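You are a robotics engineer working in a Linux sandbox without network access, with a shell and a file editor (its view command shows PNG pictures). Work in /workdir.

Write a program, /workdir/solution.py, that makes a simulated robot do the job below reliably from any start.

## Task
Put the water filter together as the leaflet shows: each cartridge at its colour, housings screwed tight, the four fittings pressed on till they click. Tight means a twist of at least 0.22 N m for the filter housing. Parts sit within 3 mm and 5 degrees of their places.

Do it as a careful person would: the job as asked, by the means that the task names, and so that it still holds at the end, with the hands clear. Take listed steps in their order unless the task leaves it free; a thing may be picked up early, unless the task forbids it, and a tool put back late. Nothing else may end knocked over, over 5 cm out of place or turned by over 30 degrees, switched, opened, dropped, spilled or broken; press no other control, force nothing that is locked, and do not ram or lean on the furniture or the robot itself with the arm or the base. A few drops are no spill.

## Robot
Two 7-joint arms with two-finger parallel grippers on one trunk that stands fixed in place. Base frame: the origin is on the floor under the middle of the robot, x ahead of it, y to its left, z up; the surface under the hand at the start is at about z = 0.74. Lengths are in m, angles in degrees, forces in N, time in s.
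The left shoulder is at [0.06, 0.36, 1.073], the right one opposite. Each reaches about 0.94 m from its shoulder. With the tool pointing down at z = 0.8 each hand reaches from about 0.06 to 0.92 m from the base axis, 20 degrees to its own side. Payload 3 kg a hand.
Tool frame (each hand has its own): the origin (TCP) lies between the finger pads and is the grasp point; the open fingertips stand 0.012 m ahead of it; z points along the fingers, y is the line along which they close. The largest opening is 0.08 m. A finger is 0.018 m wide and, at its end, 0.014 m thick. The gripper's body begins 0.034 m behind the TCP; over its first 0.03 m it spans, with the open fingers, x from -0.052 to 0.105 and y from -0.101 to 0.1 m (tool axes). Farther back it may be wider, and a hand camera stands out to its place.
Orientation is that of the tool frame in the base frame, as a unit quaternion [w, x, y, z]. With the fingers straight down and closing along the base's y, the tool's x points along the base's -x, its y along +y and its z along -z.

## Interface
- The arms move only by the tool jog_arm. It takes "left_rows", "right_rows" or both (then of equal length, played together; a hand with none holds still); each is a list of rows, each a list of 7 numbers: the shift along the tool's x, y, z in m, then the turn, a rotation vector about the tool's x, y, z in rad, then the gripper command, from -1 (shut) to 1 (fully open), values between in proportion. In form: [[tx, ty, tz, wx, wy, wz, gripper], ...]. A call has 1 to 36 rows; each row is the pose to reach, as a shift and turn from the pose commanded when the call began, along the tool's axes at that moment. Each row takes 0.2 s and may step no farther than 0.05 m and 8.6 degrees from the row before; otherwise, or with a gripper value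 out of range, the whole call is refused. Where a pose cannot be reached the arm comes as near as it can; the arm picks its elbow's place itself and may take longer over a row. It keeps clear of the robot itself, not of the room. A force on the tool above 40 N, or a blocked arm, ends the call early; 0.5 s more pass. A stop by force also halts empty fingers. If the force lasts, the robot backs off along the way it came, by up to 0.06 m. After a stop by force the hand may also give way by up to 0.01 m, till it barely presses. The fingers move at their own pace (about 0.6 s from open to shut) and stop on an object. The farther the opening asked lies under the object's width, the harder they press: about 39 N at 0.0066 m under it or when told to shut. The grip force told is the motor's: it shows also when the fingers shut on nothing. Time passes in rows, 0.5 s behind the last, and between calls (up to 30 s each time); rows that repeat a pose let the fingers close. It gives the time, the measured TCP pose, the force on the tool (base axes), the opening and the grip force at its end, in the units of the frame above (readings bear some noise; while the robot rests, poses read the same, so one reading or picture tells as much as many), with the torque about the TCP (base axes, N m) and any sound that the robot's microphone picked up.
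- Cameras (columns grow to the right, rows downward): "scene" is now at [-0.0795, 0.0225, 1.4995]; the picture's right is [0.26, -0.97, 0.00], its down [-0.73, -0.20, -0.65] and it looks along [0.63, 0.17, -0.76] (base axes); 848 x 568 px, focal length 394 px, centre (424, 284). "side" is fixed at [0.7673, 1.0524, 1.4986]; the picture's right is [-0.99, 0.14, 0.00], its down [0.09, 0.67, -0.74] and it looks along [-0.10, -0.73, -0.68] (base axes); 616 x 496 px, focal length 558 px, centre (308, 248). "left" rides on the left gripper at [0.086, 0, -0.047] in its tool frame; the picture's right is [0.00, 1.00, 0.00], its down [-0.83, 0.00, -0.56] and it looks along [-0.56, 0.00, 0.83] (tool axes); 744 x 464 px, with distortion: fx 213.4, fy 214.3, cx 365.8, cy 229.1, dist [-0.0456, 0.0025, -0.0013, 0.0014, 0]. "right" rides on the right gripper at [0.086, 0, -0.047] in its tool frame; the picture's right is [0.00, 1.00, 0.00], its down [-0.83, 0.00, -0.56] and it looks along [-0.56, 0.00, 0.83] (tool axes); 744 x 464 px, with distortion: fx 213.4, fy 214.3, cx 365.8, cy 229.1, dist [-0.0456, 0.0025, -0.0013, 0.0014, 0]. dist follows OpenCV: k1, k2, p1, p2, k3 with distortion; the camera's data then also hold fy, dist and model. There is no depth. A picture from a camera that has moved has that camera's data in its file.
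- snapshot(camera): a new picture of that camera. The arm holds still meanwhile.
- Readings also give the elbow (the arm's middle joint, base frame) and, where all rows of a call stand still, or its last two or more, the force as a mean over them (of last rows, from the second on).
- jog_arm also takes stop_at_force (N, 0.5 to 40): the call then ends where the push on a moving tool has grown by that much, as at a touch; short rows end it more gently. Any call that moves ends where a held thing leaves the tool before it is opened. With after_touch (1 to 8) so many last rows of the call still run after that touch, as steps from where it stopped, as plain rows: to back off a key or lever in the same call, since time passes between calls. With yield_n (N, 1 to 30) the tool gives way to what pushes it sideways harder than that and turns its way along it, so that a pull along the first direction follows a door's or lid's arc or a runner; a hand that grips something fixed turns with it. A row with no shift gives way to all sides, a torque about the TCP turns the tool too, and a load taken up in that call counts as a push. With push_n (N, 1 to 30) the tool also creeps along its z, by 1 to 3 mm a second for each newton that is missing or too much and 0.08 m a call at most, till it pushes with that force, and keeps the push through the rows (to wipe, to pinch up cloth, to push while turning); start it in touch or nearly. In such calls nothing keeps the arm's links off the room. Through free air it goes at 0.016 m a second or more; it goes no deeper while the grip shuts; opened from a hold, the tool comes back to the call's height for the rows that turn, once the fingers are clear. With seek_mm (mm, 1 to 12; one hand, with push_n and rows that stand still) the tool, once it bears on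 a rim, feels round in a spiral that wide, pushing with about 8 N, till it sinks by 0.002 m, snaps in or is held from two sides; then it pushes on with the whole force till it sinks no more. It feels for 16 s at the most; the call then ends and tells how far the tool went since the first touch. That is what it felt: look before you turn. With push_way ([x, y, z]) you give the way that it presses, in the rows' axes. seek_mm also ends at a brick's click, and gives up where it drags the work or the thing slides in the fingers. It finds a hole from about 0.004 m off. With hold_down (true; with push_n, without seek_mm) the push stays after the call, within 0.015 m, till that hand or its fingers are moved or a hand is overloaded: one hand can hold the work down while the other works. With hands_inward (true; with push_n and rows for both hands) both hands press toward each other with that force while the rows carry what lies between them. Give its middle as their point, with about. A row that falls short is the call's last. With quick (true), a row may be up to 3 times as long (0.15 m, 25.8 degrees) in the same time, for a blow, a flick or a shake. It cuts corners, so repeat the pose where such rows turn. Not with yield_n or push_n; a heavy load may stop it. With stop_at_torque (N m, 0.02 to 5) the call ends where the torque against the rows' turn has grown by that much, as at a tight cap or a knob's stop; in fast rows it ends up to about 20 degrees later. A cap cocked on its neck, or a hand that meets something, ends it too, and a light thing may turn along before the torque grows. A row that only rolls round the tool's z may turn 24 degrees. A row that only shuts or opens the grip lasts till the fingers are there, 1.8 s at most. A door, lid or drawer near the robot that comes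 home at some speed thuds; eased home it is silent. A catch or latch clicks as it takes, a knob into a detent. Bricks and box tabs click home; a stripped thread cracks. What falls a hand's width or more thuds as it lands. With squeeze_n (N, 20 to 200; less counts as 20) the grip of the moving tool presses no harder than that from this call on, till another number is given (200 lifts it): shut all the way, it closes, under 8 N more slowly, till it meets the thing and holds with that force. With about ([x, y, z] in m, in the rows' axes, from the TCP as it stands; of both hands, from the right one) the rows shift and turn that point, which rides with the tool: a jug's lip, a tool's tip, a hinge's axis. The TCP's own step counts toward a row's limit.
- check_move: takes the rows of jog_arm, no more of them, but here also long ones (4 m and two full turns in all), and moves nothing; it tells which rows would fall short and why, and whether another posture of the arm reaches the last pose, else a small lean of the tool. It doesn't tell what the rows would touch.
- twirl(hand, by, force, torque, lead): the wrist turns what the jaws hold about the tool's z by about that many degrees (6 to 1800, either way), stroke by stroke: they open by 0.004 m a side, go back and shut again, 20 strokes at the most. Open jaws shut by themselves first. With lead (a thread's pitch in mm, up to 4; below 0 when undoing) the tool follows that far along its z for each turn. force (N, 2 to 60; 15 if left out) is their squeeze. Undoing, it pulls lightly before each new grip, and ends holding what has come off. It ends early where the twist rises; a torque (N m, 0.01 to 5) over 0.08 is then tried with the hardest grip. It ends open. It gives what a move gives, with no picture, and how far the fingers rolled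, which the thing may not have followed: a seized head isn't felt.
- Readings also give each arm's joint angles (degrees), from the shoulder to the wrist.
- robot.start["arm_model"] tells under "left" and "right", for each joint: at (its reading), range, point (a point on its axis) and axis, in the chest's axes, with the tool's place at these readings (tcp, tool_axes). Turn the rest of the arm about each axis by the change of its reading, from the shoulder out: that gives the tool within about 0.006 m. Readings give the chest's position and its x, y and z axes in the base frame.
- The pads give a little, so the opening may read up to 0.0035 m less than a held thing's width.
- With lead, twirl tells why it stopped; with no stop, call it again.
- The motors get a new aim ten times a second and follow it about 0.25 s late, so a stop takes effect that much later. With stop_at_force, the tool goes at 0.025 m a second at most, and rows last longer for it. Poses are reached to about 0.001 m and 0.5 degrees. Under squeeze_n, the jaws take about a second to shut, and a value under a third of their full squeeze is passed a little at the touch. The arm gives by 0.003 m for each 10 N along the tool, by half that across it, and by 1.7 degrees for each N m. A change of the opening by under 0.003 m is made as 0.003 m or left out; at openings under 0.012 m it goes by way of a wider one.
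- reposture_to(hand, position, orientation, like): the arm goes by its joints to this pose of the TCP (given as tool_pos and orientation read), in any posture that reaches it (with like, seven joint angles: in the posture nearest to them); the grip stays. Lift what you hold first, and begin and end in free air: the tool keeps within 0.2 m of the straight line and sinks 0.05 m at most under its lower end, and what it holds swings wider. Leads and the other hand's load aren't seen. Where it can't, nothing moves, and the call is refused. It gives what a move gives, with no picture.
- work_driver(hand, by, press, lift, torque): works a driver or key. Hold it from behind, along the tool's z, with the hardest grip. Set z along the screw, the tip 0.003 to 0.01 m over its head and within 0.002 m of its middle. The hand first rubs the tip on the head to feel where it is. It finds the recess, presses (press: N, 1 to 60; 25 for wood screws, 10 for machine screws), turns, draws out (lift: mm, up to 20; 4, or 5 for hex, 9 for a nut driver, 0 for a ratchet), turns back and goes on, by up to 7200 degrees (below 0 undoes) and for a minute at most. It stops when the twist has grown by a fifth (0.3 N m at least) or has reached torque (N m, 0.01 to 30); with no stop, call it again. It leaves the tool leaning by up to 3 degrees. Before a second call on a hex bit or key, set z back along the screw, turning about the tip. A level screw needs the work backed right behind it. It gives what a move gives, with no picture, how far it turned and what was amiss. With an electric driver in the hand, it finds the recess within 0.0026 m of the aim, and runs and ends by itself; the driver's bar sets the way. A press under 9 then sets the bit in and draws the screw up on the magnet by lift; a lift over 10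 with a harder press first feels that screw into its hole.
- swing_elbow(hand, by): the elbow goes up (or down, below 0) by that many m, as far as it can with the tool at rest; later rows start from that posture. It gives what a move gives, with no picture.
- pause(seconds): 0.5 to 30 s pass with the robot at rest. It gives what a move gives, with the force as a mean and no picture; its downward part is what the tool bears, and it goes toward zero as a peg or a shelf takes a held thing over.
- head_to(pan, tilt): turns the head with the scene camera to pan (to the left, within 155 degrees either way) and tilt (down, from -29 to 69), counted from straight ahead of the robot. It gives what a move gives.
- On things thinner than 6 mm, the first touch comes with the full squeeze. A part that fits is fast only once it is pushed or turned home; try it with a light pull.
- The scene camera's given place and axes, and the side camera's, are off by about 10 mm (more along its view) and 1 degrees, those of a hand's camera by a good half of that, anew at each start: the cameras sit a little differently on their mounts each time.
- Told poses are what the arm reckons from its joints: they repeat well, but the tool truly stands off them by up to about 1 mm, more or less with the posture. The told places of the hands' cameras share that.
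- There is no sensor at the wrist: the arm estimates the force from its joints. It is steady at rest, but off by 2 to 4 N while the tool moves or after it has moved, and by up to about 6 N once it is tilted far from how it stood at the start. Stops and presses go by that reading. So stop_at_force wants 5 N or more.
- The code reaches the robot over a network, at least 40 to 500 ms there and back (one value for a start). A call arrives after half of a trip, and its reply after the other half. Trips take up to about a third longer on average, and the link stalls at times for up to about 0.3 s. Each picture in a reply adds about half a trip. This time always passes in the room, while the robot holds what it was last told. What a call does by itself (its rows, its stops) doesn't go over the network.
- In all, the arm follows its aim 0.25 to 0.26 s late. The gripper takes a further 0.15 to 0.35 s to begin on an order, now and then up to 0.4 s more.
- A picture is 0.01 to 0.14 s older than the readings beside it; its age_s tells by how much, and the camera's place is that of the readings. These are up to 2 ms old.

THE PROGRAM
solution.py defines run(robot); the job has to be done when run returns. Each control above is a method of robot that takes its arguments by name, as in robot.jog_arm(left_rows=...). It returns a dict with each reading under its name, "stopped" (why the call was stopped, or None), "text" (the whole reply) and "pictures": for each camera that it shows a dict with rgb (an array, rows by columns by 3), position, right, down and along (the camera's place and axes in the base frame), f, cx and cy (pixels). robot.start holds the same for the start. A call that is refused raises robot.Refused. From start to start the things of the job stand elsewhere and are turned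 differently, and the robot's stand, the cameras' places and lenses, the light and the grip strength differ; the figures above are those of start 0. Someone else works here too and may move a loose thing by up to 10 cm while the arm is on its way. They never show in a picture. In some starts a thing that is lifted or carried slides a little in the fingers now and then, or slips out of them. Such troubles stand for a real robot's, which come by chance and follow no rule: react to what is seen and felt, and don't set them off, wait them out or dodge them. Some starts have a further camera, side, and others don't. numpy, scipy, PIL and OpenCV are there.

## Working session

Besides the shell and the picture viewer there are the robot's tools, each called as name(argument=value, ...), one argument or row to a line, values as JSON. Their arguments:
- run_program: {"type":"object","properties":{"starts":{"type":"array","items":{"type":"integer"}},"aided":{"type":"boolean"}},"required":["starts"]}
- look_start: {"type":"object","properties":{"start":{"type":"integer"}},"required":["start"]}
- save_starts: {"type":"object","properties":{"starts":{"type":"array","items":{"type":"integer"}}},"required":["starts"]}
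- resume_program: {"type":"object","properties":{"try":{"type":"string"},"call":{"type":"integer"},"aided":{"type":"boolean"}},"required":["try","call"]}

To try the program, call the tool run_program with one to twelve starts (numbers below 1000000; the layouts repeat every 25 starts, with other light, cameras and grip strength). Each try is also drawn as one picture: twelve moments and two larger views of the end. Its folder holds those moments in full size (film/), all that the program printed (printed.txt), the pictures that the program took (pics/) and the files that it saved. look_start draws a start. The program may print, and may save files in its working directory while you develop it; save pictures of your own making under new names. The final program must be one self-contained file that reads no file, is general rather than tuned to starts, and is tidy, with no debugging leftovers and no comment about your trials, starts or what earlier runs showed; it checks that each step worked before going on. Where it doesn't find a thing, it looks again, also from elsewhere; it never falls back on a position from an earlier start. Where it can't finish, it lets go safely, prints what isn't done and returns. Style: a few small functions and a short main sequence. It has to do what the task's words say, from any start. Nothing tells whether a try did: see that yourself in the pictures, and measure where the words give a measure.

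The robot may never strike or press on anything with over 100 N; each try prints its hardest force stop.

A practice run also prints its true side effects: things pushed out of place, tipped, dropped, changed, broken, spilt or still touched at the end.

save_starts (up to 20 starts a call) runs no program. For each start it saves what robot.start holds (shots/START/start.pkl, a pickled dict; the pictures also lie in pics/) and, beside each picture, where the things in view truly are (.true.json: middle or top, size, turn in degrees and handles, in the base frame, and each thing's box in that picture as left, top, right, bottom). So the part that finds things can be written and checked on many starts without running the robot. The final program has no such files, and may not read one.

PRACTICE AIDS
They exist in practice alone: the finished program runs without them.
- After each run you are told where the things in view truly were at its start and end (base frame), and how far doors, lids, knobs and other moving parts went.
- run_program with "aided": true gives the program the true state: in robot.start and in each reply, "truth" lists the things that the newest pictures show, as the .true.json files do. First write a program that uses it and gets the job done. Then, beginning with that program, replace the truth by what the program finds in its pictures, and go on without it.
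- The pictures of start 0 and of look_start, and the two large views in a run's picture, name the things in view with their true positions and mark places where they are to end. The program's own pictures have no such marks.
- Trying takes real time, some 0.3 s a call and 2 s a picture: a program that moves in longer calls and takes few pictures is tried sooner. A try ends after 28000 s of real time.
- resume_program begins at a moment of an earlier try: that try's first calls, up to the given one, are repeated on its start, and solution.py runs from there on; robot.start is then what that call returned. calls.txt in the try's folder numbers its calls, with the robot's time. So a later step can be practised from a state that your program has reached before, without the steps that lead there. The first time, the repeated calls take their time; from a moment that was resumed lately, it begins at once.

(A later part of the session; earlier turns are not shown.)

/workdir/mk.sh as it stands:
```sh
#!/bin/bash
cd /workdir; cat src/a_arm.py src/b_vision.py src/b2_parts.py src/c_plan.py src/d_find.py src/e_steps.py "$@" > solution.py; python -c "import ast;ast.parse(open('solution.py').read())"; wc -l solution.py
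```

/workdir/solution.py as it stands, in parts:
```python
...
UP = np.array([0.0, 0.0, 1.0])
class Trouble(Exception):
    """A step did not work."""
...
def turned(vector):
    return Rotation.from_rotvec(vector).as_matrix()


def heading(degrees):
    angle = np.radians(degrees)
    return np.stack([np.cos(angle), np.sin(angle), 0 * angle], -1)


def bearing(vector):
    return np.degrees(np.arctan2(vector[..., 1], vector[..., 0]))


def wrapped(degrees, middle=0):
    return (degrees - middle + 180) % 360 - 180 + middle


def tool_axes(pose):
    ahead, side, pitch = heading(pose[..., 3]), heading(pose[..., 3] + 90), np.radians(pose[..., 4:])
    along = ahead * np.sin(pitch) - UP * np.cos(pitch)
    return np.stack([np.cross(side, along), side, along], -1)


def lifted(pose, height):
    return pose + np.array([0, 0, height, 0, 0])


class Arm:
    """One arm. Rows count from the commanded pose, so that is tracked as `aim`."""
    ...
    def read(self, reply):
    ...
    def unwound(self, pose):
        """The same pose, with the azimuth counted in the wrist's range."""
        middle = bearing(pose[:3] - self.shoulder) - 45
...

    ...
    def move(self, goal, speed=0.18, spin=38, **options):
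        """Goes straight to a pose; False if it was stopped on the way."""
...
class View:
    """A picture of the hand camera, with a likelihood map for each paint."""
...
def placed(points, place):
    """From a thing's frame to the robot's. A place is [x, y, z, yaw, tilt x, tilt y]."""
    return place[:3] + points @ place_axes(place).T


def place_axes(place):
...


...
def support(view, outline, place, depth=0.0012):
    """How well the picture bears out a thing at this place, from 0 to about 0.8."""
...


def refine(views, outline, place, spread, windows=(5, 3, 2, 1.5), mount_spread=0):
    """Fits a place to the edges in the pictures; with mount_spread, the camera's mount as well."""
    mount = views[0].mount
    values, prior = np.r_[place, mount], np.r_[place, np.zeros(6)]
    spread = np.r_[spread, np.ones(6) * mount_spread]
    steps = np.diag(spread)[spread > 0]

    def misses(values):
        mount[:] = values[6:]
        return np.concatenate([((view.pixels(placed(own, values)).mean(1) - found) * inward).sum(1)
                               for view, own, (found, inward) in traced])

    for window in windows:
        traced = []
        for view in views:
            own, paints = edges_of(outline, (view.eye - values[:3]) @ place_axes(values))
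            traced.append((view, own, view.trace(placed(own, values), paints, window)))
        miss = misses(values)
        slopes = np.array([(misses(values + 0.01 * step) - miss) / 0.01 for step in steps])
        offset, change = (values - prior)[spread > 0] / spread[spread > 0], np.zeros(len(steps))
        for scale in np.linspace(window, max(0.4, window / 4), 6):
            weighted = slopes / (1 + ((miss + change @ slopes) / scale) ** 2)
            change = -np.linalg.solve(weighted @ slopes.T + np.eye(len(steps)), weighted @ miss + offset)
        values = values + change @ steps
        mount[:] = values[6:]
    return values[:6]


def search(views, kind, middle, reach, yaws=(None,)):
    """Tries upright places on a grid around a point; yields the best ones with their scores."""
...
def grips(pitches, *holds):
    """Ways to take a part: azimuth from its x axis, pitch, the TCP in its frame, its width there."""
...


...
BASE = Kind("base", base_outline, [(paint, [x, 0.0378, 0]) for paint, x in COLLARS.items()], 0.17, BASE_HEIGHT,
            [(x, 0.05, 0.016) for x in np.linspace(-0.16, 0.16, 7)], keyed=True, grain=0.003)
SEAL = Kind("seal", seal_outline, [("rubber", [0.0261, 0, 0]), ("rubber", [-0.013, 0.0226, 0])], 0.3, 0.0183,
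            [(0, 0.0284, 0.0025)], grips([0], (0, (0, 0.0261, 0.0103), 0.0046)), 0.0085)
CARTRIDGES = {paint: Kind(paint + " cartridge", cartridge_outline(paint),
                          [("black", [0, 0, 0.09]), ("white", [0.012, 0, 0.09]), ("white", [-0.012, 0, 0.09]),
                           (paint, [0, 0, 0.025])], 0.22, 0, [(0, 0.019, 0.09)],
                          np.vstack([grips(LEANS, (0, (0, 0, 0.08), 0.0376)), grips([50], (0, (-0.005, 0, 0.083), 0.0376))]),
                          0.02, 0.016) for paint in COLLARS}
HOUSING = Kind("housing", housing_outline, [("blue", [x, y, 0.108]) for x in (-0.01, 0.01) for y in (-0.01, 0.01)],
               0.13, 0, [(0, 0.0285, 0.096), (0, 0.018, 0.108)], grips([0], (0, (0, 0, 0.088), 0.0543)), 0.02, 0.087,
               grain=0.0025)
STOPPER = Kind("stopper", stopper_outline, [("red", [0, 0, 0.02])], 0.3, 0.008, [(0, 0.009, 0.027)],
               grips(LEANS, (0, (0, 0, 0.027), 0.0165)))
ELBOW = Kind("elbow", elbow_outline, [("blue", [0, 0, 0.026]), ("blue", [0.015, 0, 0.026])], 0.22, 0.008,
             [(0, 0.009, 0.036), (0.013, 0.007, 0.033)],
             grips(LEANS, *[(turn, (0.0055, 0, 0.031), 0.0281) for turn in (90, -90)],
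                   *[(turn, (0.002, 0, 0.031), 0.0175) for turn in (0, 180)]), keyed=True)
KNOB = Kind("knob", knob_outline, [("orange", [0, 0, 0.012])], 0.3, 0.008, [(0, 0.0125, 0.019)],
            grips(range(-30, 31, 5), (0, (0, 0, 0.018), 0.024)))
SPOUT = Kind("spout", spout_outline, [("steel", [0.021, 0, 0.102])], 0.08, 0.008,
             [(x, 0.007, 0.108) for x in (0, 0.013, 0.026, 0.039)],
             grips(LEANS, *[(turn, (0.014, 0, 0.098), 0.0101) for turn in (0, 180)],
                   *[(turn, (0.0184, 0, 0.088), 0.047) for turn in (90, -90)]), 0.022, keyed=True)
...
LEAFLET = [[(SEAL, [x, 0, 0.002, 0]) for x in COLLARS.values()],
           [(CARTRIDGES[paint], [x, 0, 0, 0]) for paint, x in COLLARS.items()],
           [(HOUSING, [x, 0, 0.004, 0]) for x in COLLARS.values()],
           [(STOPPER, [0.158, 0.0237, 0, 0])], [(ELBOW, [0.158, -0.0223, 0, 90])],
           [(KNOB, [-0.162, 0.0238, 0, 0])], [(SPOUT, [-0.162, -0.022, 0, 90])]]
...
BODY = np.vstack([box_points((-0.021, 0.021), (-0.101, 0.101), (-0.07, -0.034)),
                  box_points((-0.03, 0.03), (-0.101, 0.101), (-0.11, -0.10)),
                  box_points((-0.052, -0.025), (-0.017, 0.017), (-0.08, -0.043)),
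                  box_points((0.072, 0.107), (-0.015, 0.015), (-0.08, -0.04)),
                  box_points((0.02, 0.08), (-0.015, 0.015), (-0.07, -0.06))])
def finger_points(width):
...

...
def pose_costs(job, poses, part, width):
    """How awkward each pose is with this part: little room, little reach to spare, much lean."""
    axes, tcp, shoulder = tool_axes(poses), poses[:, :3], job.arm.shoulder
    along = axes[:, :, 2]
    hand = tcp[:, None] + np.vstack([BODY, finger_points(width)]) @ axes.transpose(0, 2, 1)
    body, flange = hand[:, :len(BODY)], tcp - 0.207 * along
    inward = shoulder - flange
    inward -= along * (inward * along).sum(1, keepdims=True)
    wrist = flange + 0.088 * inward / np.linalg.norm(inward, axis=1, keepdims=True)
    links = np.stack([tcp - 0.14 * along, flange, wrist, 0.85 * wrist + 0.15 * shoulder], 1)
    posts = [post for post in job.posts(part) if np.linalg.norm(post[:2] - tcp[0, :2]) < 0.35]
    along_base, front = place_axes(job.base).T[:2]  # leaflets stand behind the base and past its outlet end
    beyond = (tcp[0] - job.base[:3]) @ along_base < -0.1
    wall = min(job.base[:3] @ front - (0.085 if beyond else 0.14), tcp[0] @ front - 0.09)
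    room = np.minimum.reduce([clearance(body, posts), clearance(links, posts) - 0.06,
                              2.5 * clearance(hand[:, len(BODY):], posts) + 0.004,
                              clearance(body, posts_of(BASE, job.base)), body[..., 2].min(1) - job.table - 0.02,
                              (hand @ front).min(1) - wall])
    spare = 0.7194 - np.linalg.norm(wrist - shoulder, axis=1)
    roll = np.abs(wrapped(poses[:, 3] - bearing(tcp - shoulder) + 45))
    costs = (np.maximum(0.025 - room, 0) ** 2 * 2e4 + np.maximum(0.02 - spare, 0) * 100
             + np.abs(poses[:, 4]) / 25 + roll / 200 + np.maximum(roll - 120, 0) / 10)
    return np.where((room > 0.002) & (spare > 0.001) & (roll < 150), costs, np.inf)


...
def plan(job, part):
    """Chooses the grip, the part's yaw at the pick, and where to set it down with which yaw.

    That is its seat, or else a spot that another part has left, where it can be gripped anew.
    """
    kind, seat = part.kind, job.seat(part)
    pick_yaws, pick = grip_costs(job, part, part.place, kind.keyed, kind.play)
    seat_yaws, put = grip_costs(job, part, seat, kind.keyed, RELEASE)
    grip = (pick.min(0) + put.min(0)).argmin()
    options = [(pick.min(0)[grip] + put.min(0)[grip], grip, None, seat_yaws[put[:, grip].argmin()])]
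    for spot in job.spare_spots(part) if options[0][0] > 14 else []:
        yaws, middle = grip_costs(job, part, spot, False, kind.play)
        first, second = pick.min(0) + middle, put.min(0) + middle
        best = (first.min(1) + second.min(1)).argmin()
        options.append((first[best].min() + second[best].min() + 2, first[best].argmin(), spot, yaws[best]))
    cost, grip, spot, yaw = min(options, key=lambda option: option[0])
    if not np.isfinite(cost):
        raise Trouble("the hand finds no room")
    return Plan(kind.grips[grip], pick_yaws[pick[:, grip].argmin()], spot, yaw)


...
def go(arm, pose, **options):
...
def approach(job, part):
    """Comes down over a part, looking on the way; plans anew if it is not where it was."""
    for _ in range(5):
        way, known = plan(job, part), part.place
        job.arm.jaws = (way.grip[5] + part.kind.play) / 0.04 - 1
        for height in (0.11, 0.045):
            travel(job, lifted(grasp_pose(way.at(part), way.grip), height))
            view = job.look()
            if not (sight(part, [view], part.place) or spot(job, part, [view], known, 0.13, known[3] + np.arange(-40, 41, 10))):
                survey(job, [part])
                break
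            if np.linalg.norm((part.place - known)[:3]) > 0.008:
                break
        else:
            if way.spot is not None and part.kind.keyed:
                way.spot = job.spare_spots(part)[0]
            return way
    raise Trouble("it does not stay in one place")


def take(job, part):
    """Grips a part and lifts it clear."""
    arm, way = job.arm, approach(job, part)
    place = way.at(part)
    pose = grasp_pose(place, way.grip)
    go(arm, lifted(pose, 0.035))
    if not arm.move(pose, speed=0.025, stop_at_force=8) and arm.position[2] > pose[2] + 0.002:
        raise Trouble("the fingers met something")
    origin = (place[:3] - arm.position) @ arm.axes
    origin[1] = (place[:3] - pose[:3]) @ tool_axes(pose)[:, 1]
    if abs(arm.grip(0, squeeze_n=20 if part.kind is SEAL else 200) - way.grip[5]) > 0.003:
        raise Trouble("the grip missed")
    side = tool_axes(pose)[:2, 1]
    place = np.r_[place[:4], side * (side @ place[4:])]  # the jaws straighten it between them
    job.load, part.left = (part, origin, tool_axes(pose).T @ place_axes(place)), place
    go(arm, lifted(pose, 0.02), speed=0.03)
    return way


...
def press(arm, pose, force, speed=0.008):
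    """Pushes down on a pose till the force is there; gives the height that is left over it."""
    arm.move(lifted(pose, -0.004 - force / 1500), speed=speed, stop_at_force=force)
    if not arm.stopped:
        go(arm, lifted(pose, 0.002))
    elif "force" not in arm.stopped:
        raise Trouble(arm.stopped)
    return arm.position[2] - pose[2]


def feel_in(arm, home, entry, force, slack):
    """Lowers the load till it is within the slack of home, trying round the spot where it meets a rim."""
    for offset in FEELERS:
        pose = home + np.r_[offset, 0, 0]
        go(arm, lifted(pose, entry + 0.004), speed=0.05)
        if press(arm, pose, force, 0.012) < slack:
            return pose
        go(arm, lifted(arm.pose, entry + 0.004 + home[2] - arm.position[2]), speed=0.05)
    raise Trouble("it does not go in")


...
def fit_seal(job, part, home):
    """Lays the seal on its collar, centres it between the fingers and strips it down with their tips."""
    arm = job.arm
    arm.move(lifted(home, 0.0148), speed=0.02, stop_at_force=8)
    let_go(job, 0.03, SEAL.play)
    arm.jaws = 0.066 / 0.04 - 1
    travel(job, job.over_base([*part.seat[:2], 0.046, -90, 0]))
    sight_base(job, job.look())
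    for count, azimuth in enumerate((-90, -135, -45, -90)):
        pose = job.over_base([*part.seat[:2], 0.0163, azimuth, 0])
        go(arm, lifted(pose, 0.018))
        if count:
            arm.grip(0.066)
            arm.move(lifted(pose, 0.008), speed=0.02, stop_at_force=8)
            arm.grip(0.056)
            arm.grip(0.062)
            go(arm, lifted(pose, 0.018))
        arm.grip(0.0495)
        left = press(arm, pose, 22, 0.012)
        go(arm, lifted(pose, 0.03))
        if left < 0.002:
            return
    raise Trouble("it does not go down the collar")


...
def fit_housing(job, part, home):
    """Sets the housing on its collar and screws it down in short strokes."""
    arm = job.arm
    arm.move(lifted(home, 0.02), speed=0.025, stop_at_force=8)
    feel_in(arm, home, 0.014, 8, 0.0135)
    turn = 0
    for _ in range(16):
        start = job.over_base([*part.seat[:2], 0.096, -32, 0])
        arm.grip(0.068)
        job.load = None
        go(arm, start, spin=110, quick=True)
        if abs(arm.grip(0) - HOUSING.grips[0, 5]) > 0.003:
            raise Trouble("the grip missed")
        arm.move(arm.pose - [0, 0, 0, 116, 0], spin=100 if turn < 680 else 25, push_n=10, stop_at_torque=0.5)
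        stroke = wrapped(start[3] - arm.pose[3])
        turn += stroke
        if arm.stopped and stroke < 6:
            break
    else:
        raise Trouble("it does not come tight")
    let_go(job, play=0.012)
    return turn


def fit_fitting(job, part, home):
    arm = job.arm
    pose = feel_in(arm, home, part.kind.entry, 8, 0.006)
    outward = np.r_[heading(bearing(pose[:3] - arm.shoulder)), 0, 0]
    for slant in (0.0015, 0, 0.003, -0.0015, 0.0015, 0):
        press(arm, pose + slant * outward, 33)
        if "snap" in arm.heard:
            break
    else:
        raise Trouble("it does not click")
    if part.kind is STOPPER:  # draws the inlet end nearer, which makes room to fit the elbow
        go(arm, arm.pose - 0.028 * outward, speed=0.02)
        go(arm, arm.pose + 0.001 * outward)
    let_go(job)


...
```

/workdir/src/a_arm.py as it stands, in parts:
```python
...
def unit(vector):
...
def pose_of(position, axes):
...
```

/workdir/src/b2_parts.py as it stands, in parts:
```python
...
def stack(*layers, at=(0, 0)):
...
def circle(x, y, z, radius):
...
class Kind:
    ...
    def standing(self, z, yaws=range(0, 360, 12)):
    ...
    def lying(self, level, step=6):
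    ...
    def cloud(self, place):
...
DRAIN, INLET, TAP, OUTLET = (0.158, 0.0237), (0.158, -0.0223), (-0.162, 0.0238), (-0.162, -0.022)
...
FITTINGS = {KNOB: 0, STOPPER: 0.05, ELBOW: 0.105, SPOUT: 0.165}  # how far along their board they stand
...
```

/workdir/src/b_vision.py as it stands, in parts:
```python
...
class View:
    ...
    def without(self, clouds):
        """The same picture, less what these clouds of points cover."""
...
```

```bash
cd /workdir; cat > src/c_plan.py <<'E'


# ---------------------------------------------------------------- what is known

TABLE = 0.74


@dataclass(eq=False)
class Part:
    kind: Kind
    place: np.ndarray = None  # where it was last seen or left
    home: np.ndarray = None  # where it was laid out
    seat: list = None
    lost: bool = False
    touched: bool = False
    fitted: bool = False


@dataclass
class Load:
    """The part in the hand, with its origin and axes in the tool's frame, and the pose where it was taken."""
    part: Part
    origin: np.ndarray
    axes: np.ndarray
    source: np.ndarray

    def place(self, arm):
        axes = arm.axes @ self.axes
        tilt = Rotation.align_vectors([axes[:, 2]], [UP])[0]
        yaw = bearing(tilt.inv().apply(axes[:, 0]))
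        return np.array([*arm.position + arm.axes @ self.origin, yaw, *tilt.as_rotvec(degrees=True)[:2]])

    def pose_for(self, place):
        pose = pose_of(place[:3], place_axes(place) @ self.axes.T)
        return pose - [*tool_axes(pose) @ self.origin, 0, 0]


class Job:
    """The arm, its camera and the scene. `bench` is the base's first place, which tells where the leaflets stand."""

    def __init__(self, robot):
        self.robot, self.arm, self.mount = robot, Arm(robot, "left"), np.zeros(6)
        self.parts, self.table = [Part(kind) for kind, _ in LEAFLET], TABLE
        self.base = self.bench = self.load = None

    def look(self):
        return View(self.robot.snapshot(camera="left")["pictures"]["left"], self.arm, self.mount)

    def over_base(self, pose):
        return np.array([*placed(np.array(pose[:3]), self.base), self.base[3] + pose[3], pose[4]])

    def seat(self, part):
        return np.array([*self.over_base([*part.seat, 0]), 0])

    def loose(self, but=None):
        return [part for part in self.parts
                if part is not but and part.place is not None and not (part.fitted or part.lost)]

    def posts(self, but):
        """Upright cylinders (x, y, radius, top) round the base, the boards and all parts but one."""
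        posts = posts_of(BASE, self.base)
        for x, y in {(x, y) for _, (x, y, _, _) in LEAFLET} - {but and tuple(but.seat[:2])}:
            posts.append((*placed(np.array([x, y, 0]), self.base)[:2], 0.0105 if y else 0.027, self.base[2] + 0.015))
        for part in self.parts:
            if part.kind.rest and part.home is not None:
                posts.append((*part.home[:2], 0.042, self.table + 0.008))
                posts += [(*part.home[:2], part.kind.posts[0][1], self.table + 0.016)] * part.touched
            if part.fitted:
                posts += posts_of(part.kind, self.seat(part))
        return posts + [post for part in self.loose(but) for post in posts_of(part.kind, part.place)]


def tilt_of(place):
    return np.hypot(*place[4:])


def facing(place, yaw):
    return np.array([*place[:3], yaw, *place[4:]])


def posts_of(kind, place):
    lean = abs(np.sin(np.radians(tilt_of(place))))
    return [(x, y, radius, z + radius * lean) for offset, radius, top in kind.posts for x, y, z in
            placed(np.linspace([offset, 0, top], [offset, 0, 0], 1 + int(lean * top / 0.008)), place)]


# ---------------------------------------------------------------- planning

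AZIMUTHS = np.arange(-180, 180, 10)
RELEASE = 0.005  # how much the jaws open to let a part go
LINK = 0.055  # radius of the wrist's links


def hand_at(poses, points):
    return poses[:, None, :3] + points @ tool_axes(poses).swapaxes(1, 2)


def links_at(arm, poses):
    """Points in the last links of the arm; the third is the wrist."""
    along, tcp = tool_axes(poses)[:, :, 2], poses[:, :3]
    flange = tcp - 0.207 * along
    wrist = flange + 0.088 * unit(np.cross(along, np.cross(arm.shoulder - flange, along)))
    return np.stack([tcp - 0.14 * along, flange, wrist, 0.85 * wrist + 0.15 * arm.shoulder], 1)


def clearance(job, points, posts):
    """Least distance of each set of points from the table and from upright cylinders."""
    least = (points[..., 2] - job.table).min(-1)
    for x, y, radius, top in posts:
        out, over = np.hypot(points[..., 0] - x, points[..., 1] - y) - radius, points[..., 2] - top
        distance = np.where((out > 0) & (over > 0), np.hypot(out, over), np.maximum(out, over))
        least = np.minimum(least, distance.min(-1))
    return least


def leaflet_costs(job, poses):
    """Keeps the hand off the leaflets behind the base: one stands upright, the one at the inlet end leans back."""
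    points = np.concatenate([hand_at(poses, BODY[::3]), links_at(job.arm, poses)], 1)
    x, y, z = np.moveaxis((points - job.bench[:3]) @ place_axes(job.bench), -1, 0)
    girth = np.r_[np.zeros(len(BODY[::3])), [LINK] * 4]
    room = np.maximum(y - 0.08 * np.abs(x) + np.where(x < girth + 0.02, 0.1, 0.1 + 0.7 * z), z - 0.235) - girth
    return np.maximum(0.02 - room.min(1), 0) ** 2 * 1e4


def pose_costs(job, poses, part, width):
    """How awkward each pose is with this part: little room, little reach to spare, much lean."""
    shoulder, links = job.arm.shoulder, links_at(job.arm, poses)
    posts = [post for post in job.posts(part) if np.linalg.norm(post[:2] - poses[0, :2]) < 0.35]
    room = np.minimum.reduce([clearance(job, hand_at(poses, BODY), posts), clearance(job, links, posts) - LINK,
                              2.5 * clearance(job, hand_at(poses, finger_points(width)), posts) + 0.004])
    spare = 0.7194 - np.linalg.norm(links[:, 2] - shoulder, axis=1)
    roll = np.abs(wrapped(poses[:, 3] - bearing(poses[:, :3] - shoulder) + 45))
    costs = (np.maximum(0.025 - room, 0) ** 2 * 2e4 + np.maximum(0.02 - spare, 0) * 100 + leaflet_costs(job, poses)
             + np.abs(poses[:, 4]) / 25 + roll / 200 + np.maximum(roll - 120, 0) / 10)
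    return np.where((room > 0.002) & (spare > 0.001) & (roll < 150), costs, np.inf)


def in_hand(grip):
    """The origin and the axes that a part has in the tool's frame with a grip."""
    axes = tool_axes(np.r_[0, 0, 0, grip[:2]]).T
    return -axes @ grip[2:5], axes


def grasp_poses(places, grip):
    """The poses for a grip on a part at these places, and by how much the level jaws miss its slant."""
    origin, axes = in_hand(grip)
    wanted = place_axes(places) @ axes.T
    poses = pose_of(places[..., :3], wanted)
    poses[..., :3] -= tool_axes(poses) @ origin
    return poses, np.abs(wanted[..., 2, 1])


def grip_costs(job, part, place, play):
    """The cost of each grip on a part at a place, and the yaw that the part then has."""
    yaws = np.array([place[3]]) if part.kind.keyed else AZIMUTHS + bearing(place[4:])
    places = np.array([facing(place, yaw) for yaw in yaws])
    costs = np.full((len(part.kind.grips), len(yaws)), np.inf)
    for row, grip in zip(costs, np.array(part.kind.grips)):
        poses, slant = grasp_poses(places, grip)
        fair = (slant < 0.35) & (np.abs(poses[:, 4]) < 60)
        if fair.any():
            row[fair] = pose_costs(job, poses[fair], part, grip[5] + play) + 100 * slant[fair] ** 2
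    return costs.min(1), yaws[costs.argmin(1)]


def spare_places(job, part):
    """Where a part can be set down to be gripped anew: in a free holder, or where a tall part has stood."""
    kind, places = part.kind, []
    if kind in (ELBOW, SPOUT):
        holder = part.home[:3] - (FITTINGS[kind] - FITTINGS[STOPPER]) * heading(part.home[3] - 90)
        places += [np.r_[point, yaw, 0, 0] for yaw in AZIMUTHS for point in (holder, placed(np.r_[OUTLET, 0.002], job.base))]
    spots = [other.home for other in job.parts if other.touched and not other.kind.rest]
    spots += [part.place] * bool(part.place[2] < job.table + 0.03 and tilt_of(part.place) > 45)
    postures = kind.standing(job.table) * (kind not in (STOPPER, ELBOW, SPOUT))
    postures += kind.lying(job.table, 30) * bool(tilt_of(part.place) > 45)
    posts = job.posts(part)
    for spot, posture in itertools.product(spots, postures):
        place = np.r_[spot[:2] - kind.cloud(np.r_[0, 0, posture]).mean(0)[:2], posture]
        if clearance(job, kind.cloud(place) * [1, 1, 0] + UP * (job.table + 0.004), posts) > 0.003:
            places.append(place)
    return places


@dataclass
class Plan:
    grip: np.ndarray
    pick_yaw: float
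    spot: np.ndarray  # where the part goes; None for its seat
    put_yaw: float

    def pick(self, part):
        return grasp_poses(part.place if part.kind.keyed else facing(part.place, self.pick_yaw), self.grip)[0]

    def put(self, job, part):
        place = job.seat(part) if self.spot is None else self.spot
        return place if part.kind.keyed else facing(place, self.put_yaw)


def plan(job, part):
    """Chooses the grip, and where the part goes with it: to its seat, or to a place on the way there."""
    pick, pick_yaws = grip_costs(job, part, part.place, part.kind.play)
    puts, spots = [grip_costs(job, part, job.seat(part), RELEASE)], [None]
    if (pick + puts[0][0]).min() > 14 and part.kind is not SEAL:
        spots += spare_places(job, part)
        puts += [grip_costs(job, part, spot, part.kind.play) for spot in spots[1:]]
    put, put_yaws = np.swapaxes(puts, 0, 1)
    onward = np.r_[0, np.full(len(spots) - 1, np.inf)]
    for _ in range(2):
        onward = np.minimum(onward, 3 + (put + (put + onward[:, None]).min(0)).min(1))
    costs = pick + put + onward[:, None]
    spot, grip = np.unravel_index(costs.argmin(), costs.shape)
    if np.isinf(costs.min()):
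        raise Trouble("the hand finds no room")
    return Plan(np.array(part.kind.grips[grip]), pick_yaws[grip], spots[spot], put_yaws[spot, grip])


def safe_heights(job, way):
    """The least height of each pose: a load is carried low, an empty hand goes over everything."""
    load, points = job.load, np.vstack([BODY[::2], finger_points(job.arm.width)])
    if not load:
        return way[:, 2] + job.table + 0.15 - hand_at(way, points)[..., 2].min(1)
    points = hand_at(way, np.vstack([points, load.origin + load.part.kind.cloud(np.zeros(6)) @ load.axes.T]))
    girth = np.r_[np.zeros(points.shape[1]), [LINK] * 4]
    x, y, z = np.moveaxis(np.concatenate([points, links_at(job.arm, way)], 1), -1, 0)
    ground = np.full(z.shape, job.table + 0.004)
    for post_x, post_y, radius, top in job.posts(load.part):
        ground[(np.hypot(x - post_x, y - post_y) < radius + girth + 0.012) & (ground < top)] = top
    return way[:, 2] + (ground + 0.02 + girth - z).max(1)


def course(job, start, goal, *bends):
    """Poses from start to goal that pass over all that stands on the way, and the cost of going there."""
    corners = np.array([start[:2], *bends, goal[:2]])
    marks = np.cumsum([0, *np.linalg.norm(np.diff(corners, axis=0), axis=1) + 1e-6])
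    length = marks[-1] + 0.002 * np.abs(goal - start)[3:].sum()
    shares = np.linspace(0, 1, int(length / 0.01) + 2)
    way = start + shares[:, None] * (goal - start)
    way[:, :2] = np.transpose([np.interp(shares * marks[-1], marks, column) for column in corners.T])
    heights = safe_heights(job, way)
    heights[[0, -1]] = np.maximum(heights[[0, -1]], [start[2], goal[2]])
    way[:, 2] = (heights - 2 * length * np.abs(shares - shares[:, None])).max(1)
    worry = leaflet_costs(job, way).mean() if job.bench is not None else 0
    return way, length * (way[:, 2].mean() - job.table + 0.01 * worry)


def travel(job, goal):
    """Goes to a pose, round or over whatever stands on the way."""
    arm, start, goal = job.arm, job.arm.pose, job.arm.unwound(goal)
    pace = dict(speed=0.1, spin=30) if job.load else {}
    if np.abs(goal - start) @ [1, 1, 0, 0.002, 0.002] > 0.02:
        detours = [] if job.bench is None else [start[:2] + 0.1 * heading(job.bench[3] + turn)[:2] for turn in range(0, 181, 30)]
        way, _ = min([course(job, start, goal)] + [course(job, start, goal, bend) for bend in detours], key=lambda pair: pair[1])
        if way[0, 2] > start[2] + 0.002:
            arm.go(way[0], **pace)
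        arm.go(*way, **pace)
    if np.abs(goal - arm.pose).max() > 0.0005:
        arm.go(goal, **pace)
E
cat > src/d_find.py <<'E'


# ---------------------------------------------------------------- finding things

MOUNT_SPREAD = np.array([0.008] * 3 + [0.012] * 3)
OVERVIEWS = np.array([[0.58, 0.36, 1.06, 0, 0], [0.5, 0.2, 1.1, -45, 0], [0.6, 0.5, 1.1, -60, 10]])
# Poses in the base's frame.
CALIBRATION = [(-0.05, 0.03, 0.146, 0, -10), (0.05, 0.03, 0.146, -180, -10), (0, -0.02, 0.146, -90, 10)]
LOOKOUTS = [(0, 0.1, 0.2, -90, 0), (-0.28, 0.06, 0.21, -90, 0), (0.26, 0.11, 0.2, -90, -5), (0.26, 0.03, 0.2, -30, 10),
            (0.2, 0.22, 0.2, -60, -10), (-0.1, 0.2, 0.2, -120, -10), (-0.25, 0.05, 0.24, -160, 0)]


def uncovered(job, view):
    """A picture without the fingers, the load and the fitted parts."""
    clouds = [part.kind.cloud(job.seat(part)) for part in job.parts if part.fitted]
    return view.without(view.fingers + clouds + ([job.load.part.kind.cloud(job.load.place(job.arm))] if job.load else []))


def search_base(job, view, middle, reach):
    for place, score in search([view], BASE, middle, reach, BASE.standing(job.table + BASE.rest, range(0, 360, 3))):
        return place if score > BASE.least else None


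def find_base(job):
    """Looks for the base from high up."""
    for pose in OVERVIEWS:
        travel(job, pose)
        view = job.look()
        view = view.without(view.fingers)
        place = search_base(job, view, pose, 0.45)
        if place is not None:
            job.base = place
            return view
    raise Trouble("the base is not in sight")


def calibrate(job):
    """Fits the hand camera's mount and the base's place together, from several sides."""
    for _ in range(3):
        job.mount[:] = 0
        views = [find_base(job)]
        for pose in CALIBRATION:
            travel(job, job.over_base(pose))
            views.append(uncovered(job, job.look()))
            job.base = refine(views, BASE.shape, job.base, [0.02, 0.02, 0.002, 3, 0, 0], (14, 10, 6, 3, 2, 1.5), MOUNT_SPREAD)
        if abs(job.base[2] - BASE.rest - TABLE) < 0.003:
            job.base[2] = TABLE + BASE.rest
        job.base = refine(views, BASE.shape, job.base, [0.02, 0.02, 0, 3, 0, 0], (2, 1.5, 1.5), MOUNT_SPREAD)
        job.bench, job.table = job.base, job.base[2] - BASE.rest
        if min(support([view], BASE.shape, job.base)[0] for view in views) > 0.25:
            return views
    raise Trouble("the pictures of the base do not agree")


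def sight_base(job, view):
    """Follows the base in a new picture; False if it has moved by more than a little."""
    known, view = job.base, uncovered(job, view)
    for attempt in range(2):
        guess = search_base(job, view, known, 0.15) if attempt else known
        if guess is not None:
            freedom = np.array([0.001, 0.001, 0, 0.3, 0, 0]) * (10 if attempt else 1)
            place = refine([view], BASE.shape, guess, freedom, (8, 5, 3, 2, 1.5, 1.5))
            if support([view], BASE.shape, place, least_seen=0.3)[0] > 0.22:
                job.base = place
                return np.linalg.norm((place - known)[:4] * [1, 1, 1, 0.003]) < 0.008
    view = find_base(job)
    job.base = refine([uncovered(job, view)], BASE.shape, job.base, [0.01, 0.01, 0, 3, 0, 0], (6, 3, 2, 1.5))
    return False


def sight(part, views, guess, any_posture=False):
    """Fits a part near a guess; True if the pictures bear it out."""
    kind, views = part.kind, [view.without(view.fingers) for view in views]
    freedom = [0.004, 0.004, 0.004 * any_posture, 8 * kind.keyed, 8 * any_posture, 8 * any_posture]
    place = refine(views, kind.shape, guess, freedom, (6, 4, 2, 1.5, 1.5))
    if any_posture and tilt_of(place) < 5 and kind is not SPOUT:
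        place = refine(views, kind.shape, place * [1, 1, 1, 1, 0, 0], freedom[:4] + [0, 0], (2, 1.5))
    scores = [support([view], kind.shape, place)[0] for view in views]
    seen = (np.median(scores) if any_posture else max(scores)) > kind.least
    if seen:
        part.place, part.lost = place, False
        part.home = part.home if part.touched else place
    return seen


def candidates(job, part, views, middle, reach, postures):
    """The likeliest places of a part round a point, but for those that other things take up."""
    ports = [BASE.shape.rims[:, :3][BASE.shape.rims[:, 1] * sign > 0] for sign in (1, -1)] + [circle(*TAP, 0, 0.012)]
    views = [uncovered(job, view).without(placed(port, job.base) for port in ports) for view in views]
    for guess, _ in itertools.islice(search(views, part.kind, middle, reach, postures), 8):
        if all(np.linalg.norm((guess - other.place)[:2]) > 0.02 for other in job.loose(part)):
            yield guess


def spot(job, part, views, middle, reach, postures, any_posture=False):
    return any(sight(part, views, guess, any_posture) for guess in candidates(job, part, views, middle, reach, postures))


def spot_laid_out(job, part, views):
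    """Searches for a part as it is laid out; the elbow and the spout stand in line with the knob and the stopper."""
    kind, z = part.kind, job.table + part.kind.rest
    if not kind.keyed:
        return spot(job, part, views, job.base, 0.55, kind.standing(z))
    row = {other.kind: other.place for other in job.loose()}
    if KNOB not in row or STOPPER not in row:
        return False
    yaw = bearing(row[STOPPER] - row[KNOB])
    middle = row[KNOB][:3] + FITTINGS[kind] * heading(yaw)
    return spot(job, part, views, middle, 0.004, kind.standing(z, [yaw + 90]))


def survey(job, views):
    """Goes from lookout to lookout till all parts are found."""
    wanted = sorted(job.parts, key=lambda part: part.kind.keyed)
    for count, pose in enumerate(LOOKOUTS, 1):
        travel(job, job.over_base(pose))
        views.append(job.look())
        if count >= 3:
            wanted = [part for part in wanted if not spot_laid_out(job, part, views)]
            if not wanted:
                return
    for part in wanted:
        hunt(job, part)


def views_round(job, point, height, count):
    """Takes pictures of a point from several sides."""
    outward = (point[:3] - job.arm.shoulder) * [1, 1, 0]
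    above = point[:3] - unit(outward) * max(np.linalg.norm(outward) - 0.68, 0) + 0.03 * heading(job.bench[3] + 90)
    poses = np.array([[*above[:2], job.table + height, azimuth, 0] for azimuth in AZIMUTHS])
    costs = np.minimum(pose_costs(job, poses, None, job.arm.width), 1000)
    for _ in range(count):
        pose = poses[costs.argmin()]
        costs += 30 * np.maximum(1 - np.abs(wrapped(AZIMUTHS - pose[3])) / 80, 0)
        travel(job, pose)
        yield job.look()


def all_postures(job, kind, levels):
    levels = job.table + np.array(levels)
    if kind is SEAL:
        return [posture for level in levels for posture in kind.standing(level + 0.0023)]
    return [posture for level in levels for posture in kind.standing(level) + kind.lying(level)]


def inspect(job, part, guess):
    """Settles by close pictures from three sides whether a part is near a guess, and how it lies."""
    middle = part.kind.cloud(guess).mean(0)
    views = list(views_round(job, middle, 0.18, 3))
    postures = [posture for posture in all_postures(job, part.kind, np.arange(0, 0.055, 0.006))
                if place_axes(np.r_[0, 0, posture])[:, 2] @ place_axes(guess)[:, 2] > 0.9 or part.kind.posts[0][2] < 0.04]
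    if not spot(job, part, views, guess, 0.04, postures, any_posture=True):
        return False
    top = place_axes(part.place)[:, 2]
    if part.kind in CARTRIDGES.values() and tilt_of(part.place) > 45 and top @ heading(job.bench[3] + 110) < 0:
        part.place = np.r_[part.place[:3] + 0.09 * top, 0, part.place[4:] * (1 - 180 / tilt_of(part.place))]
    return True


def hunt(job, part):
    """Looks for a part that may lie anyhow: round where it was last, then from the lookouts."""
    def views():
        if part.place is not None:
            yield from views_round(job, part.place, 0.26, 2)
        for pose in LOOKOUTS:
            travel(job, job.over_base(pose))
            yield job.look()

    part.lost, postures = True, all_postures(job, part.kind, [0, 0.017, 0.036])
    for view in views():
        for guess in itertools.islice(candidates(job, part, [view], view.eye, 0.36, postures), 3):
            if sight(Part(part.kind), [view], guess) and inspect(job, part, guess):
                return
    raise Trouble("it is not in sight")


def follow(job, part, view):
    """Finds a part again in a new picture, where it was or near there."""
    known = part.place
    postures = [[known[2], known[3] + turn, *known[4:]] for turn in (range(-40, 41, 10) if part.kind.keyed else [0])]
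    return sight(part, [view], known) or spot(job, part, [view], known, 0.13, postures)


def slid(place, arm, slides):
    """The place of the load after it has slid (ahead, sideways, up) and pitched between the jaws."""
    side = heading(arm.pose[3] + 90)
    turns = slides[:, 3:] * side
    origins = place[:3] - arm.position + slides[:, :3] @ [np.cross(side, UP), side, UP]
    origins = np.einsum("nij,nj->ni", turned(np.radians(turns)), origins)
    return np.c_[arm.position + origins, np.full(len(slides), place[3]), place[4:] + turns[:, :2]]


def sight_load(job, view):
    """Measures how the load sits in the jaws; False if it has slid. Fittings are too small for that."""
    arm, load, kind = job.arm, job.load, job.load.part.kind
    if arm.width < 0.002:
        raise Trouble("the hand is empty")
    if kind in FITTINGS:
        return True
    known, spread = load.place(arm), np.array([0.002, 0.0007, 0.006, 8])
    views = [view.without(view.fingers if kind is SEAL else [])]
    slides = np.array(list(itertools.product([-0.003, 0, 0.003], [0], np.arange(-0.03, 0.007, 0.002), range(-30, 31, 5))))
    guesses = slid(known, arm, slides)
    scores = support(views, kind.shape, guesses, 0.002, least_seen=0.4) - 0.003 * ((slides / spread) ** 2).sum(1)
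    places = [refine(views, kind.shape, guess, slid(guess, arm, np.diag(spread)) - guess)
              for guess in [known, *guesses[np.argsort(-scores)[:2]]]]
    scores = support(views, kind.shape, places, least_seen=0.4) + [0.03, 0, 0]
    place = places[scores.argmax()]
    if scores.max() < kind.least:
        raise Trouble("it sits askew in the hand")
    if np.linalg.norm((place - known) * [1, 1, 1, 0, 0.0005, 0.0005]) < 0.0025:
        return True
    load.origin, load.axes = (place[:3] - arm.position) @ arm.axes, arm.axes.T @ place_axes(place)
    return False
E
cat > src/e_steps.py <<'E'


# ---------------------------------------------------------------- taking and putting

FEELERS = sorted((0.0011 * (i * heading(0) + j * heading(60)) for i in range(-3, 4) for j in range(-3, 4)),
                 key=lambda offset: (round(np.linalg.norm(offset), 5), bearing(offset)))[:31]


def approach(job, part):
    """Comes down over a part, looking on the way; plans anew if it is not where it was."""
    for _ in range(5):
        if part.lost:
            hunt(job, part)
        elif part.kind is SPOUT and tilt_of(part.place) < 10:
            sight(part, list(views_round(job, part.place, 0.18, 3)), part.place, any_posture=True)
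        way, known = plan(job, part), part.place
        job.arm.jaws = (way.grip[5] + part.kind.play) / 0.04 - 1
        for height in (0.11, 0.045):
            travel(job, lifted(way.pick(part), height))
            view = job.look()
            part.lost = not follow(job, part, view)
            if part.lost or np.linalg.norm((part.place - known)[:3]) > 0.008:
                break
            for other in job.loose(part):
                if height > 0.1 and not other.kind.rest and np.linalg.norm((other.place - known)[:2]) < 0.2:
                    follow(job, other, view)
        else:
            return way
    raise Trouble("it does not stay in one place")


def take(job, part, way):
    """Grips a part and lifts it clear."""
    arm, pose = job.arm, way.pick(part)
    arm.go(lifted(pose, 0.035))
    if not arm.move(pose, speed=0.025, stop_at_force=8) and arm.position[2] > pose[2] + 0.002:
        raise Trouble("the fingers met something")
    origin, axes = in_hand(way.grip)
    origin += (pose[:3] - arm.position) @ arm.axes * [1, 0, 1]
    if abs(arm.grip(0, squeeze_n=20 if part.kind is SEAL else 200) - way.grip[5]) > 0.003:
        raise Trouble("the grip missed")
    job.load, part.touched = Load(part, origin, axes, pose), True
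    arm.go(lifted(pose, 0.02), speed=0.03)


def align(job, part, way):
    """Carries the load low to the front of the base, then over where it goes; gives the pose that it has there."""
    def goal():
        return job.load.pose_for(way.put(job, part))

    def settled():
        view = job.look()
        return sight_load(job, view) & (way.spot is not None or sight_base(job, view))

    if way.spot is None and part.kind is not SEAL:
        porch = goal() + [*(0.1 - part.seat[1]) * heading(job.base[3] + 90), 0, 0]
        porch[2] = safe_heights(job, porch[None])[0]
        travel(job, porch)
        settled()
    for _ in range(5):
        travel(job, lifted(goal(), (part.kind.entry if way.spot is None else 0.014) + 0.014))
        if settled():
            return goal()
    raise Trouble("it does not come into line")


def press(arm, pose, force, speed=0.008):
    """Pushes down on a pose till the force is there; gives the height that is left over it."""
    arm.move(lifted(pose, -0.004 - force / 1500), speed=speed, stop_at_force=force)
    if not arm.stopped:
        arm.go(lifted(pose, 0.002))
    elif "force" not in arm.stopped:
        raise Trouble(arm.stopped)
    return arm.position[2] - pose[2]


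def feel_in(arm, home, force, slack):
    """Lowers the load till it is within the slack of home, trying round the spot where it meets a rim."""
    for offset in FEELERS:
        pose = home + np.r_[offset, 0, 0]
        arm.go(lifted(pose, 0.019), speed=0.05)
        if press(arm, pose, force, 0.012) < slack:
            return pose
        arm.go(lifted(arm.pose, 0.019 + home[2] - arm.position[2]), speed=0.05)
    raise Trouble("it does not go in")


def let_go(job, play=RELEASE, rise=0.04):
    job.arm.grip(job.arm.width + play)
    if job.load:
        job.load.part.place, job.load = job.load.place(job.arm), None
    job.arm.go(lifted(job.arm.pose, rise), speed=0.08)


def back_off(job, part):
    """After a mishap: puts back what the hand still holds, lets go and rises. The part has to be found anew."""
    arm = job.arm
    try:
        if job.load and "left the tool" not in (arm.stopped or "") and arm.width > 0.002:
            arm.go(lifted(arm.pose, 0.02), speed=0.05)
            travel(job, lifted(job.load.source, 0.04))
            press(arm, job.load.source, 8, 0.02)
    except Trouble:
        pass
    part.lost = True
    let_go(job, max(0.01, job.load.width - arm.width + 0.01) if job.load else 0.01, 0.06)


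# ---------------------------------------------------------------- the leaflet's steps

def sight_seal(job, part):
    """How the seal lies on its collar."""
    job.arm.go(job.over_base([*part.seat[:2], 0.046, -90, 0]))
    view = job.look()
    sight_base(job, view)
    views, seat = [view.without(view.fingers)], job.seat(part)
    places = [refine(views, SEAL.shape, seat + [0, 0, height, 0, 0, 0], [0.004, 0.004, 0.004, 0, 10, 10],
                     (12, 8, 6, 4, 2, 1.5, 1.5)) for height in (0.002, 0.012)]
    scores = support(views, SEAL.shape, places)
    place = places[scores.argmax()]
    if scores.max() < 0.15 or np.linalg.norm((place - seat)[:2]) > 0.01:
        raise Trouble("it is not on its collar")
    return place


def fit_seal(job, part, home):
    """Lays the seal on its collar, levels it and strips it down with the fingertips."""
    arm = job.arm
    arm.move(lifted(home, 0.0148), speed=0.02, stop_at_force=8)
    let_go(job, SEAL.play, 0.025)
    arm.jaws, ring = 0.042 / 0.04 - 1, None
    ring = sight_seal(job, part)
    for _ in range(4):
        turn = wrapped(2 * (bearing(ring[4:]) - job.base[3] + 90)) / 2 * (tilt_of(ring) > 3)
        pose = job.over_base([*part.seat[:2], 0.0163, np.clip(turn, -58, 58) - 90, 0])
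        for width, height in ((0.042, 0.01), (0.051, 0)):
            arm.go(lifted(pose, 0.028))
            arm.grip(width)
            left = press(arm, lifted(pose, height), 34, 0.012)
        arm.go(lifted(pose, 0.028))
        ring = sight_seal(job, part)
        if left < 0.0018 and ring[2] < job.seat(part)[2] + 0.002 and tilt_of(ring) < 4:
            return
    raise Trouble("it does not go down the collar")


def fit_cartridge(job, part, home):
    feel_in(job.arm, home, 32, 0.004)
    let_go(job, 0.01)


def fit_housing(job, part, home):
    """Sets the housing on its collar and screws it down in strokes till the twist is there."""
    arm, turn = job.arm, 0
    arm.move(lifted(home, 0.02), speed=0.025, stop_at_force=8)
    feel_in(arm, home, 8, 0.0135)
    let_go(job, 0.013, 0.012)
    for _ in range(16):
        start = job.over_base([*part.seat[:2], 0.096, -32, 0])
        arm.grip(0.068)
        arm.go(start, spin=110, quick=True)
        if abs(arm.grip(0) - HOUSING.grips[0][5]) > 0.003:
            raise Trouble("the grip missed")
        arm.move(arm.pose - [0, 0, 0, 116, 0], spin=100 if turn < 680 else 25, push_n=10, stop_at_torque=0.5)
        stroke = wrapped(start[3] - arm.pose[3])
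        turn += stroke
        if arm.stopped and stroke < 6:
            break
    else:
        raise Trouble("it does not come tight")
    if not part.seat[0]:
        draw_nearer(job)
    let_go(job, 0.012)
    return turn


def draw_nearer(job):
    """Slides the base a little towards the shoulder by its middle housing: fitting the elbow takes a long reach."""
    arm = job.arm
    arm.grip(0.068)
    arm.go(job.over_base([0, 0, 0.085, -90, 0]), spin=60)
    arm.grip(0)
    shift = 0.028 * heading(bearing(arm.shoulder - job.base[:3]))
    arm.go(arm.pose + [*shift, 0, 0], speed=0.02)
    arm.go(arm.pose - [*shift / 28, 0, 0])
    job.base = job.base + [*shift * 26 / 28, 0, 0, 0]


def fit_fitting(job, part, home):
    """Presses a fitting in till it clicks; where the fingers come down too far for that, it grips higher."""
    arm = job.arm
    arm.clicked = False
    pose = feel_in(arm, home, 8, 0.006)
    outward = np.r_[heading(bearing(pose[:3] - arm.shoulder)), 0, 0]
    for slants in ((0.0015, 0), (0.0015, 0.003), (0.0015, -0.0015)):
        for slant in slants:
            press(arm, pose + slant * outward, 33)
            if arm.clicked:
                return let_go(job)
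        arm.grip(arm.width + RELEASE)
        arm.go(lifted(pose, arm.position[2] - pose[2] + 0.004))
        arm.grip(0)
    raise Trouble("it does not click")


FITTERS = {SEAL: fit_seal, HOUSING: fit_housing, **dict.fromkeys(CARTRIDGES.values(), fit_cartridge),
           **dict.fromkeys(FITTINGS, fit_fitting)}


def confirm(job, part):
    """Looks at the base from the front: where it now stands, and whether the part has stayed in its seat."""
    travel(job, job.over_base([0.8 * part.seat[0], 0.07, 0.15, -90, 0]))
    view = job.look()
    part.fitted = True
    sight_base(job, view)
    return sight(Part(part.kind), [view], job.seat(part))


def install(job, part):
    """Brings a part to its seat, by way of other places if need be, and starts over after a mishap."""
    for _ in range(8):
        try:
            way = approach(job, part)
            take(job, part, way)
            home = align(job, part, way)
            if way.spot is None:
                FITTERS[part.kind](job, part, home)
                part.fitted = True
                return part.kind is SEAL or confirm(job, part)
            feel_in(job.arm, home, 8, 0.006)
            let_go(job, 0.01)
            part.place = way.put(job, part)
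        except Trouble as trouble:
            print(f"{part.kind.name}: {trouble}")
            back_off(job, part)
    raise Trouble("it could not be fitted")


def run(robot):
    other = Arm(robot, "right")
    other.move(lifted(other.pose, 0.08))
    other.move(np.array([0.35, -0.4, 1.15, 0, 0]))
    job = Job(robot)
    survey(job, calibrate(job))
    for kind, seat in LEAFLET:
        porch = job.over_base([seat[0], 0.1, 0, 0, 0])
        part = min((part for part in job.parts if part.kind is kind and not part.seat),
                   key=lambda part: np.linalg.norm(part.place[:2] - porch[:2]))
        part.seat = seat
        install(job, part)
    travel(job, OVERVIEWS[0])
E
python - <<'E'
s=open('/workdir/src/c_plan.py').read()
s=s.replace('''    source: np.ndarray

    def place''','''    source: np.ndarray
    width: float

    def place''').replace('and the pose where it was taken."""','where it was taken and how wide."""')
open('/workdir/src/c_plan.py','w').write(s)
s=open('/workdir/src/e_steps.py').read()
s=s.replace('Load(part, origin, axes, pose), True','Load(part, origin, axes, pose, arm.width), True').replace('arm.jaws, ring = 0.042 / 0.04 - 1, None','arm.jaws = 0.042 / 0.04 - 1')
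open('/workdir/src/e_steps.py','w').write(s)
E
./mk.sh; python -c "exec(open('/workdir/solution.py').read()); print(len(BODY), len(finger_points(.02)))"
```

```text
1213 solution.py
750 88
```

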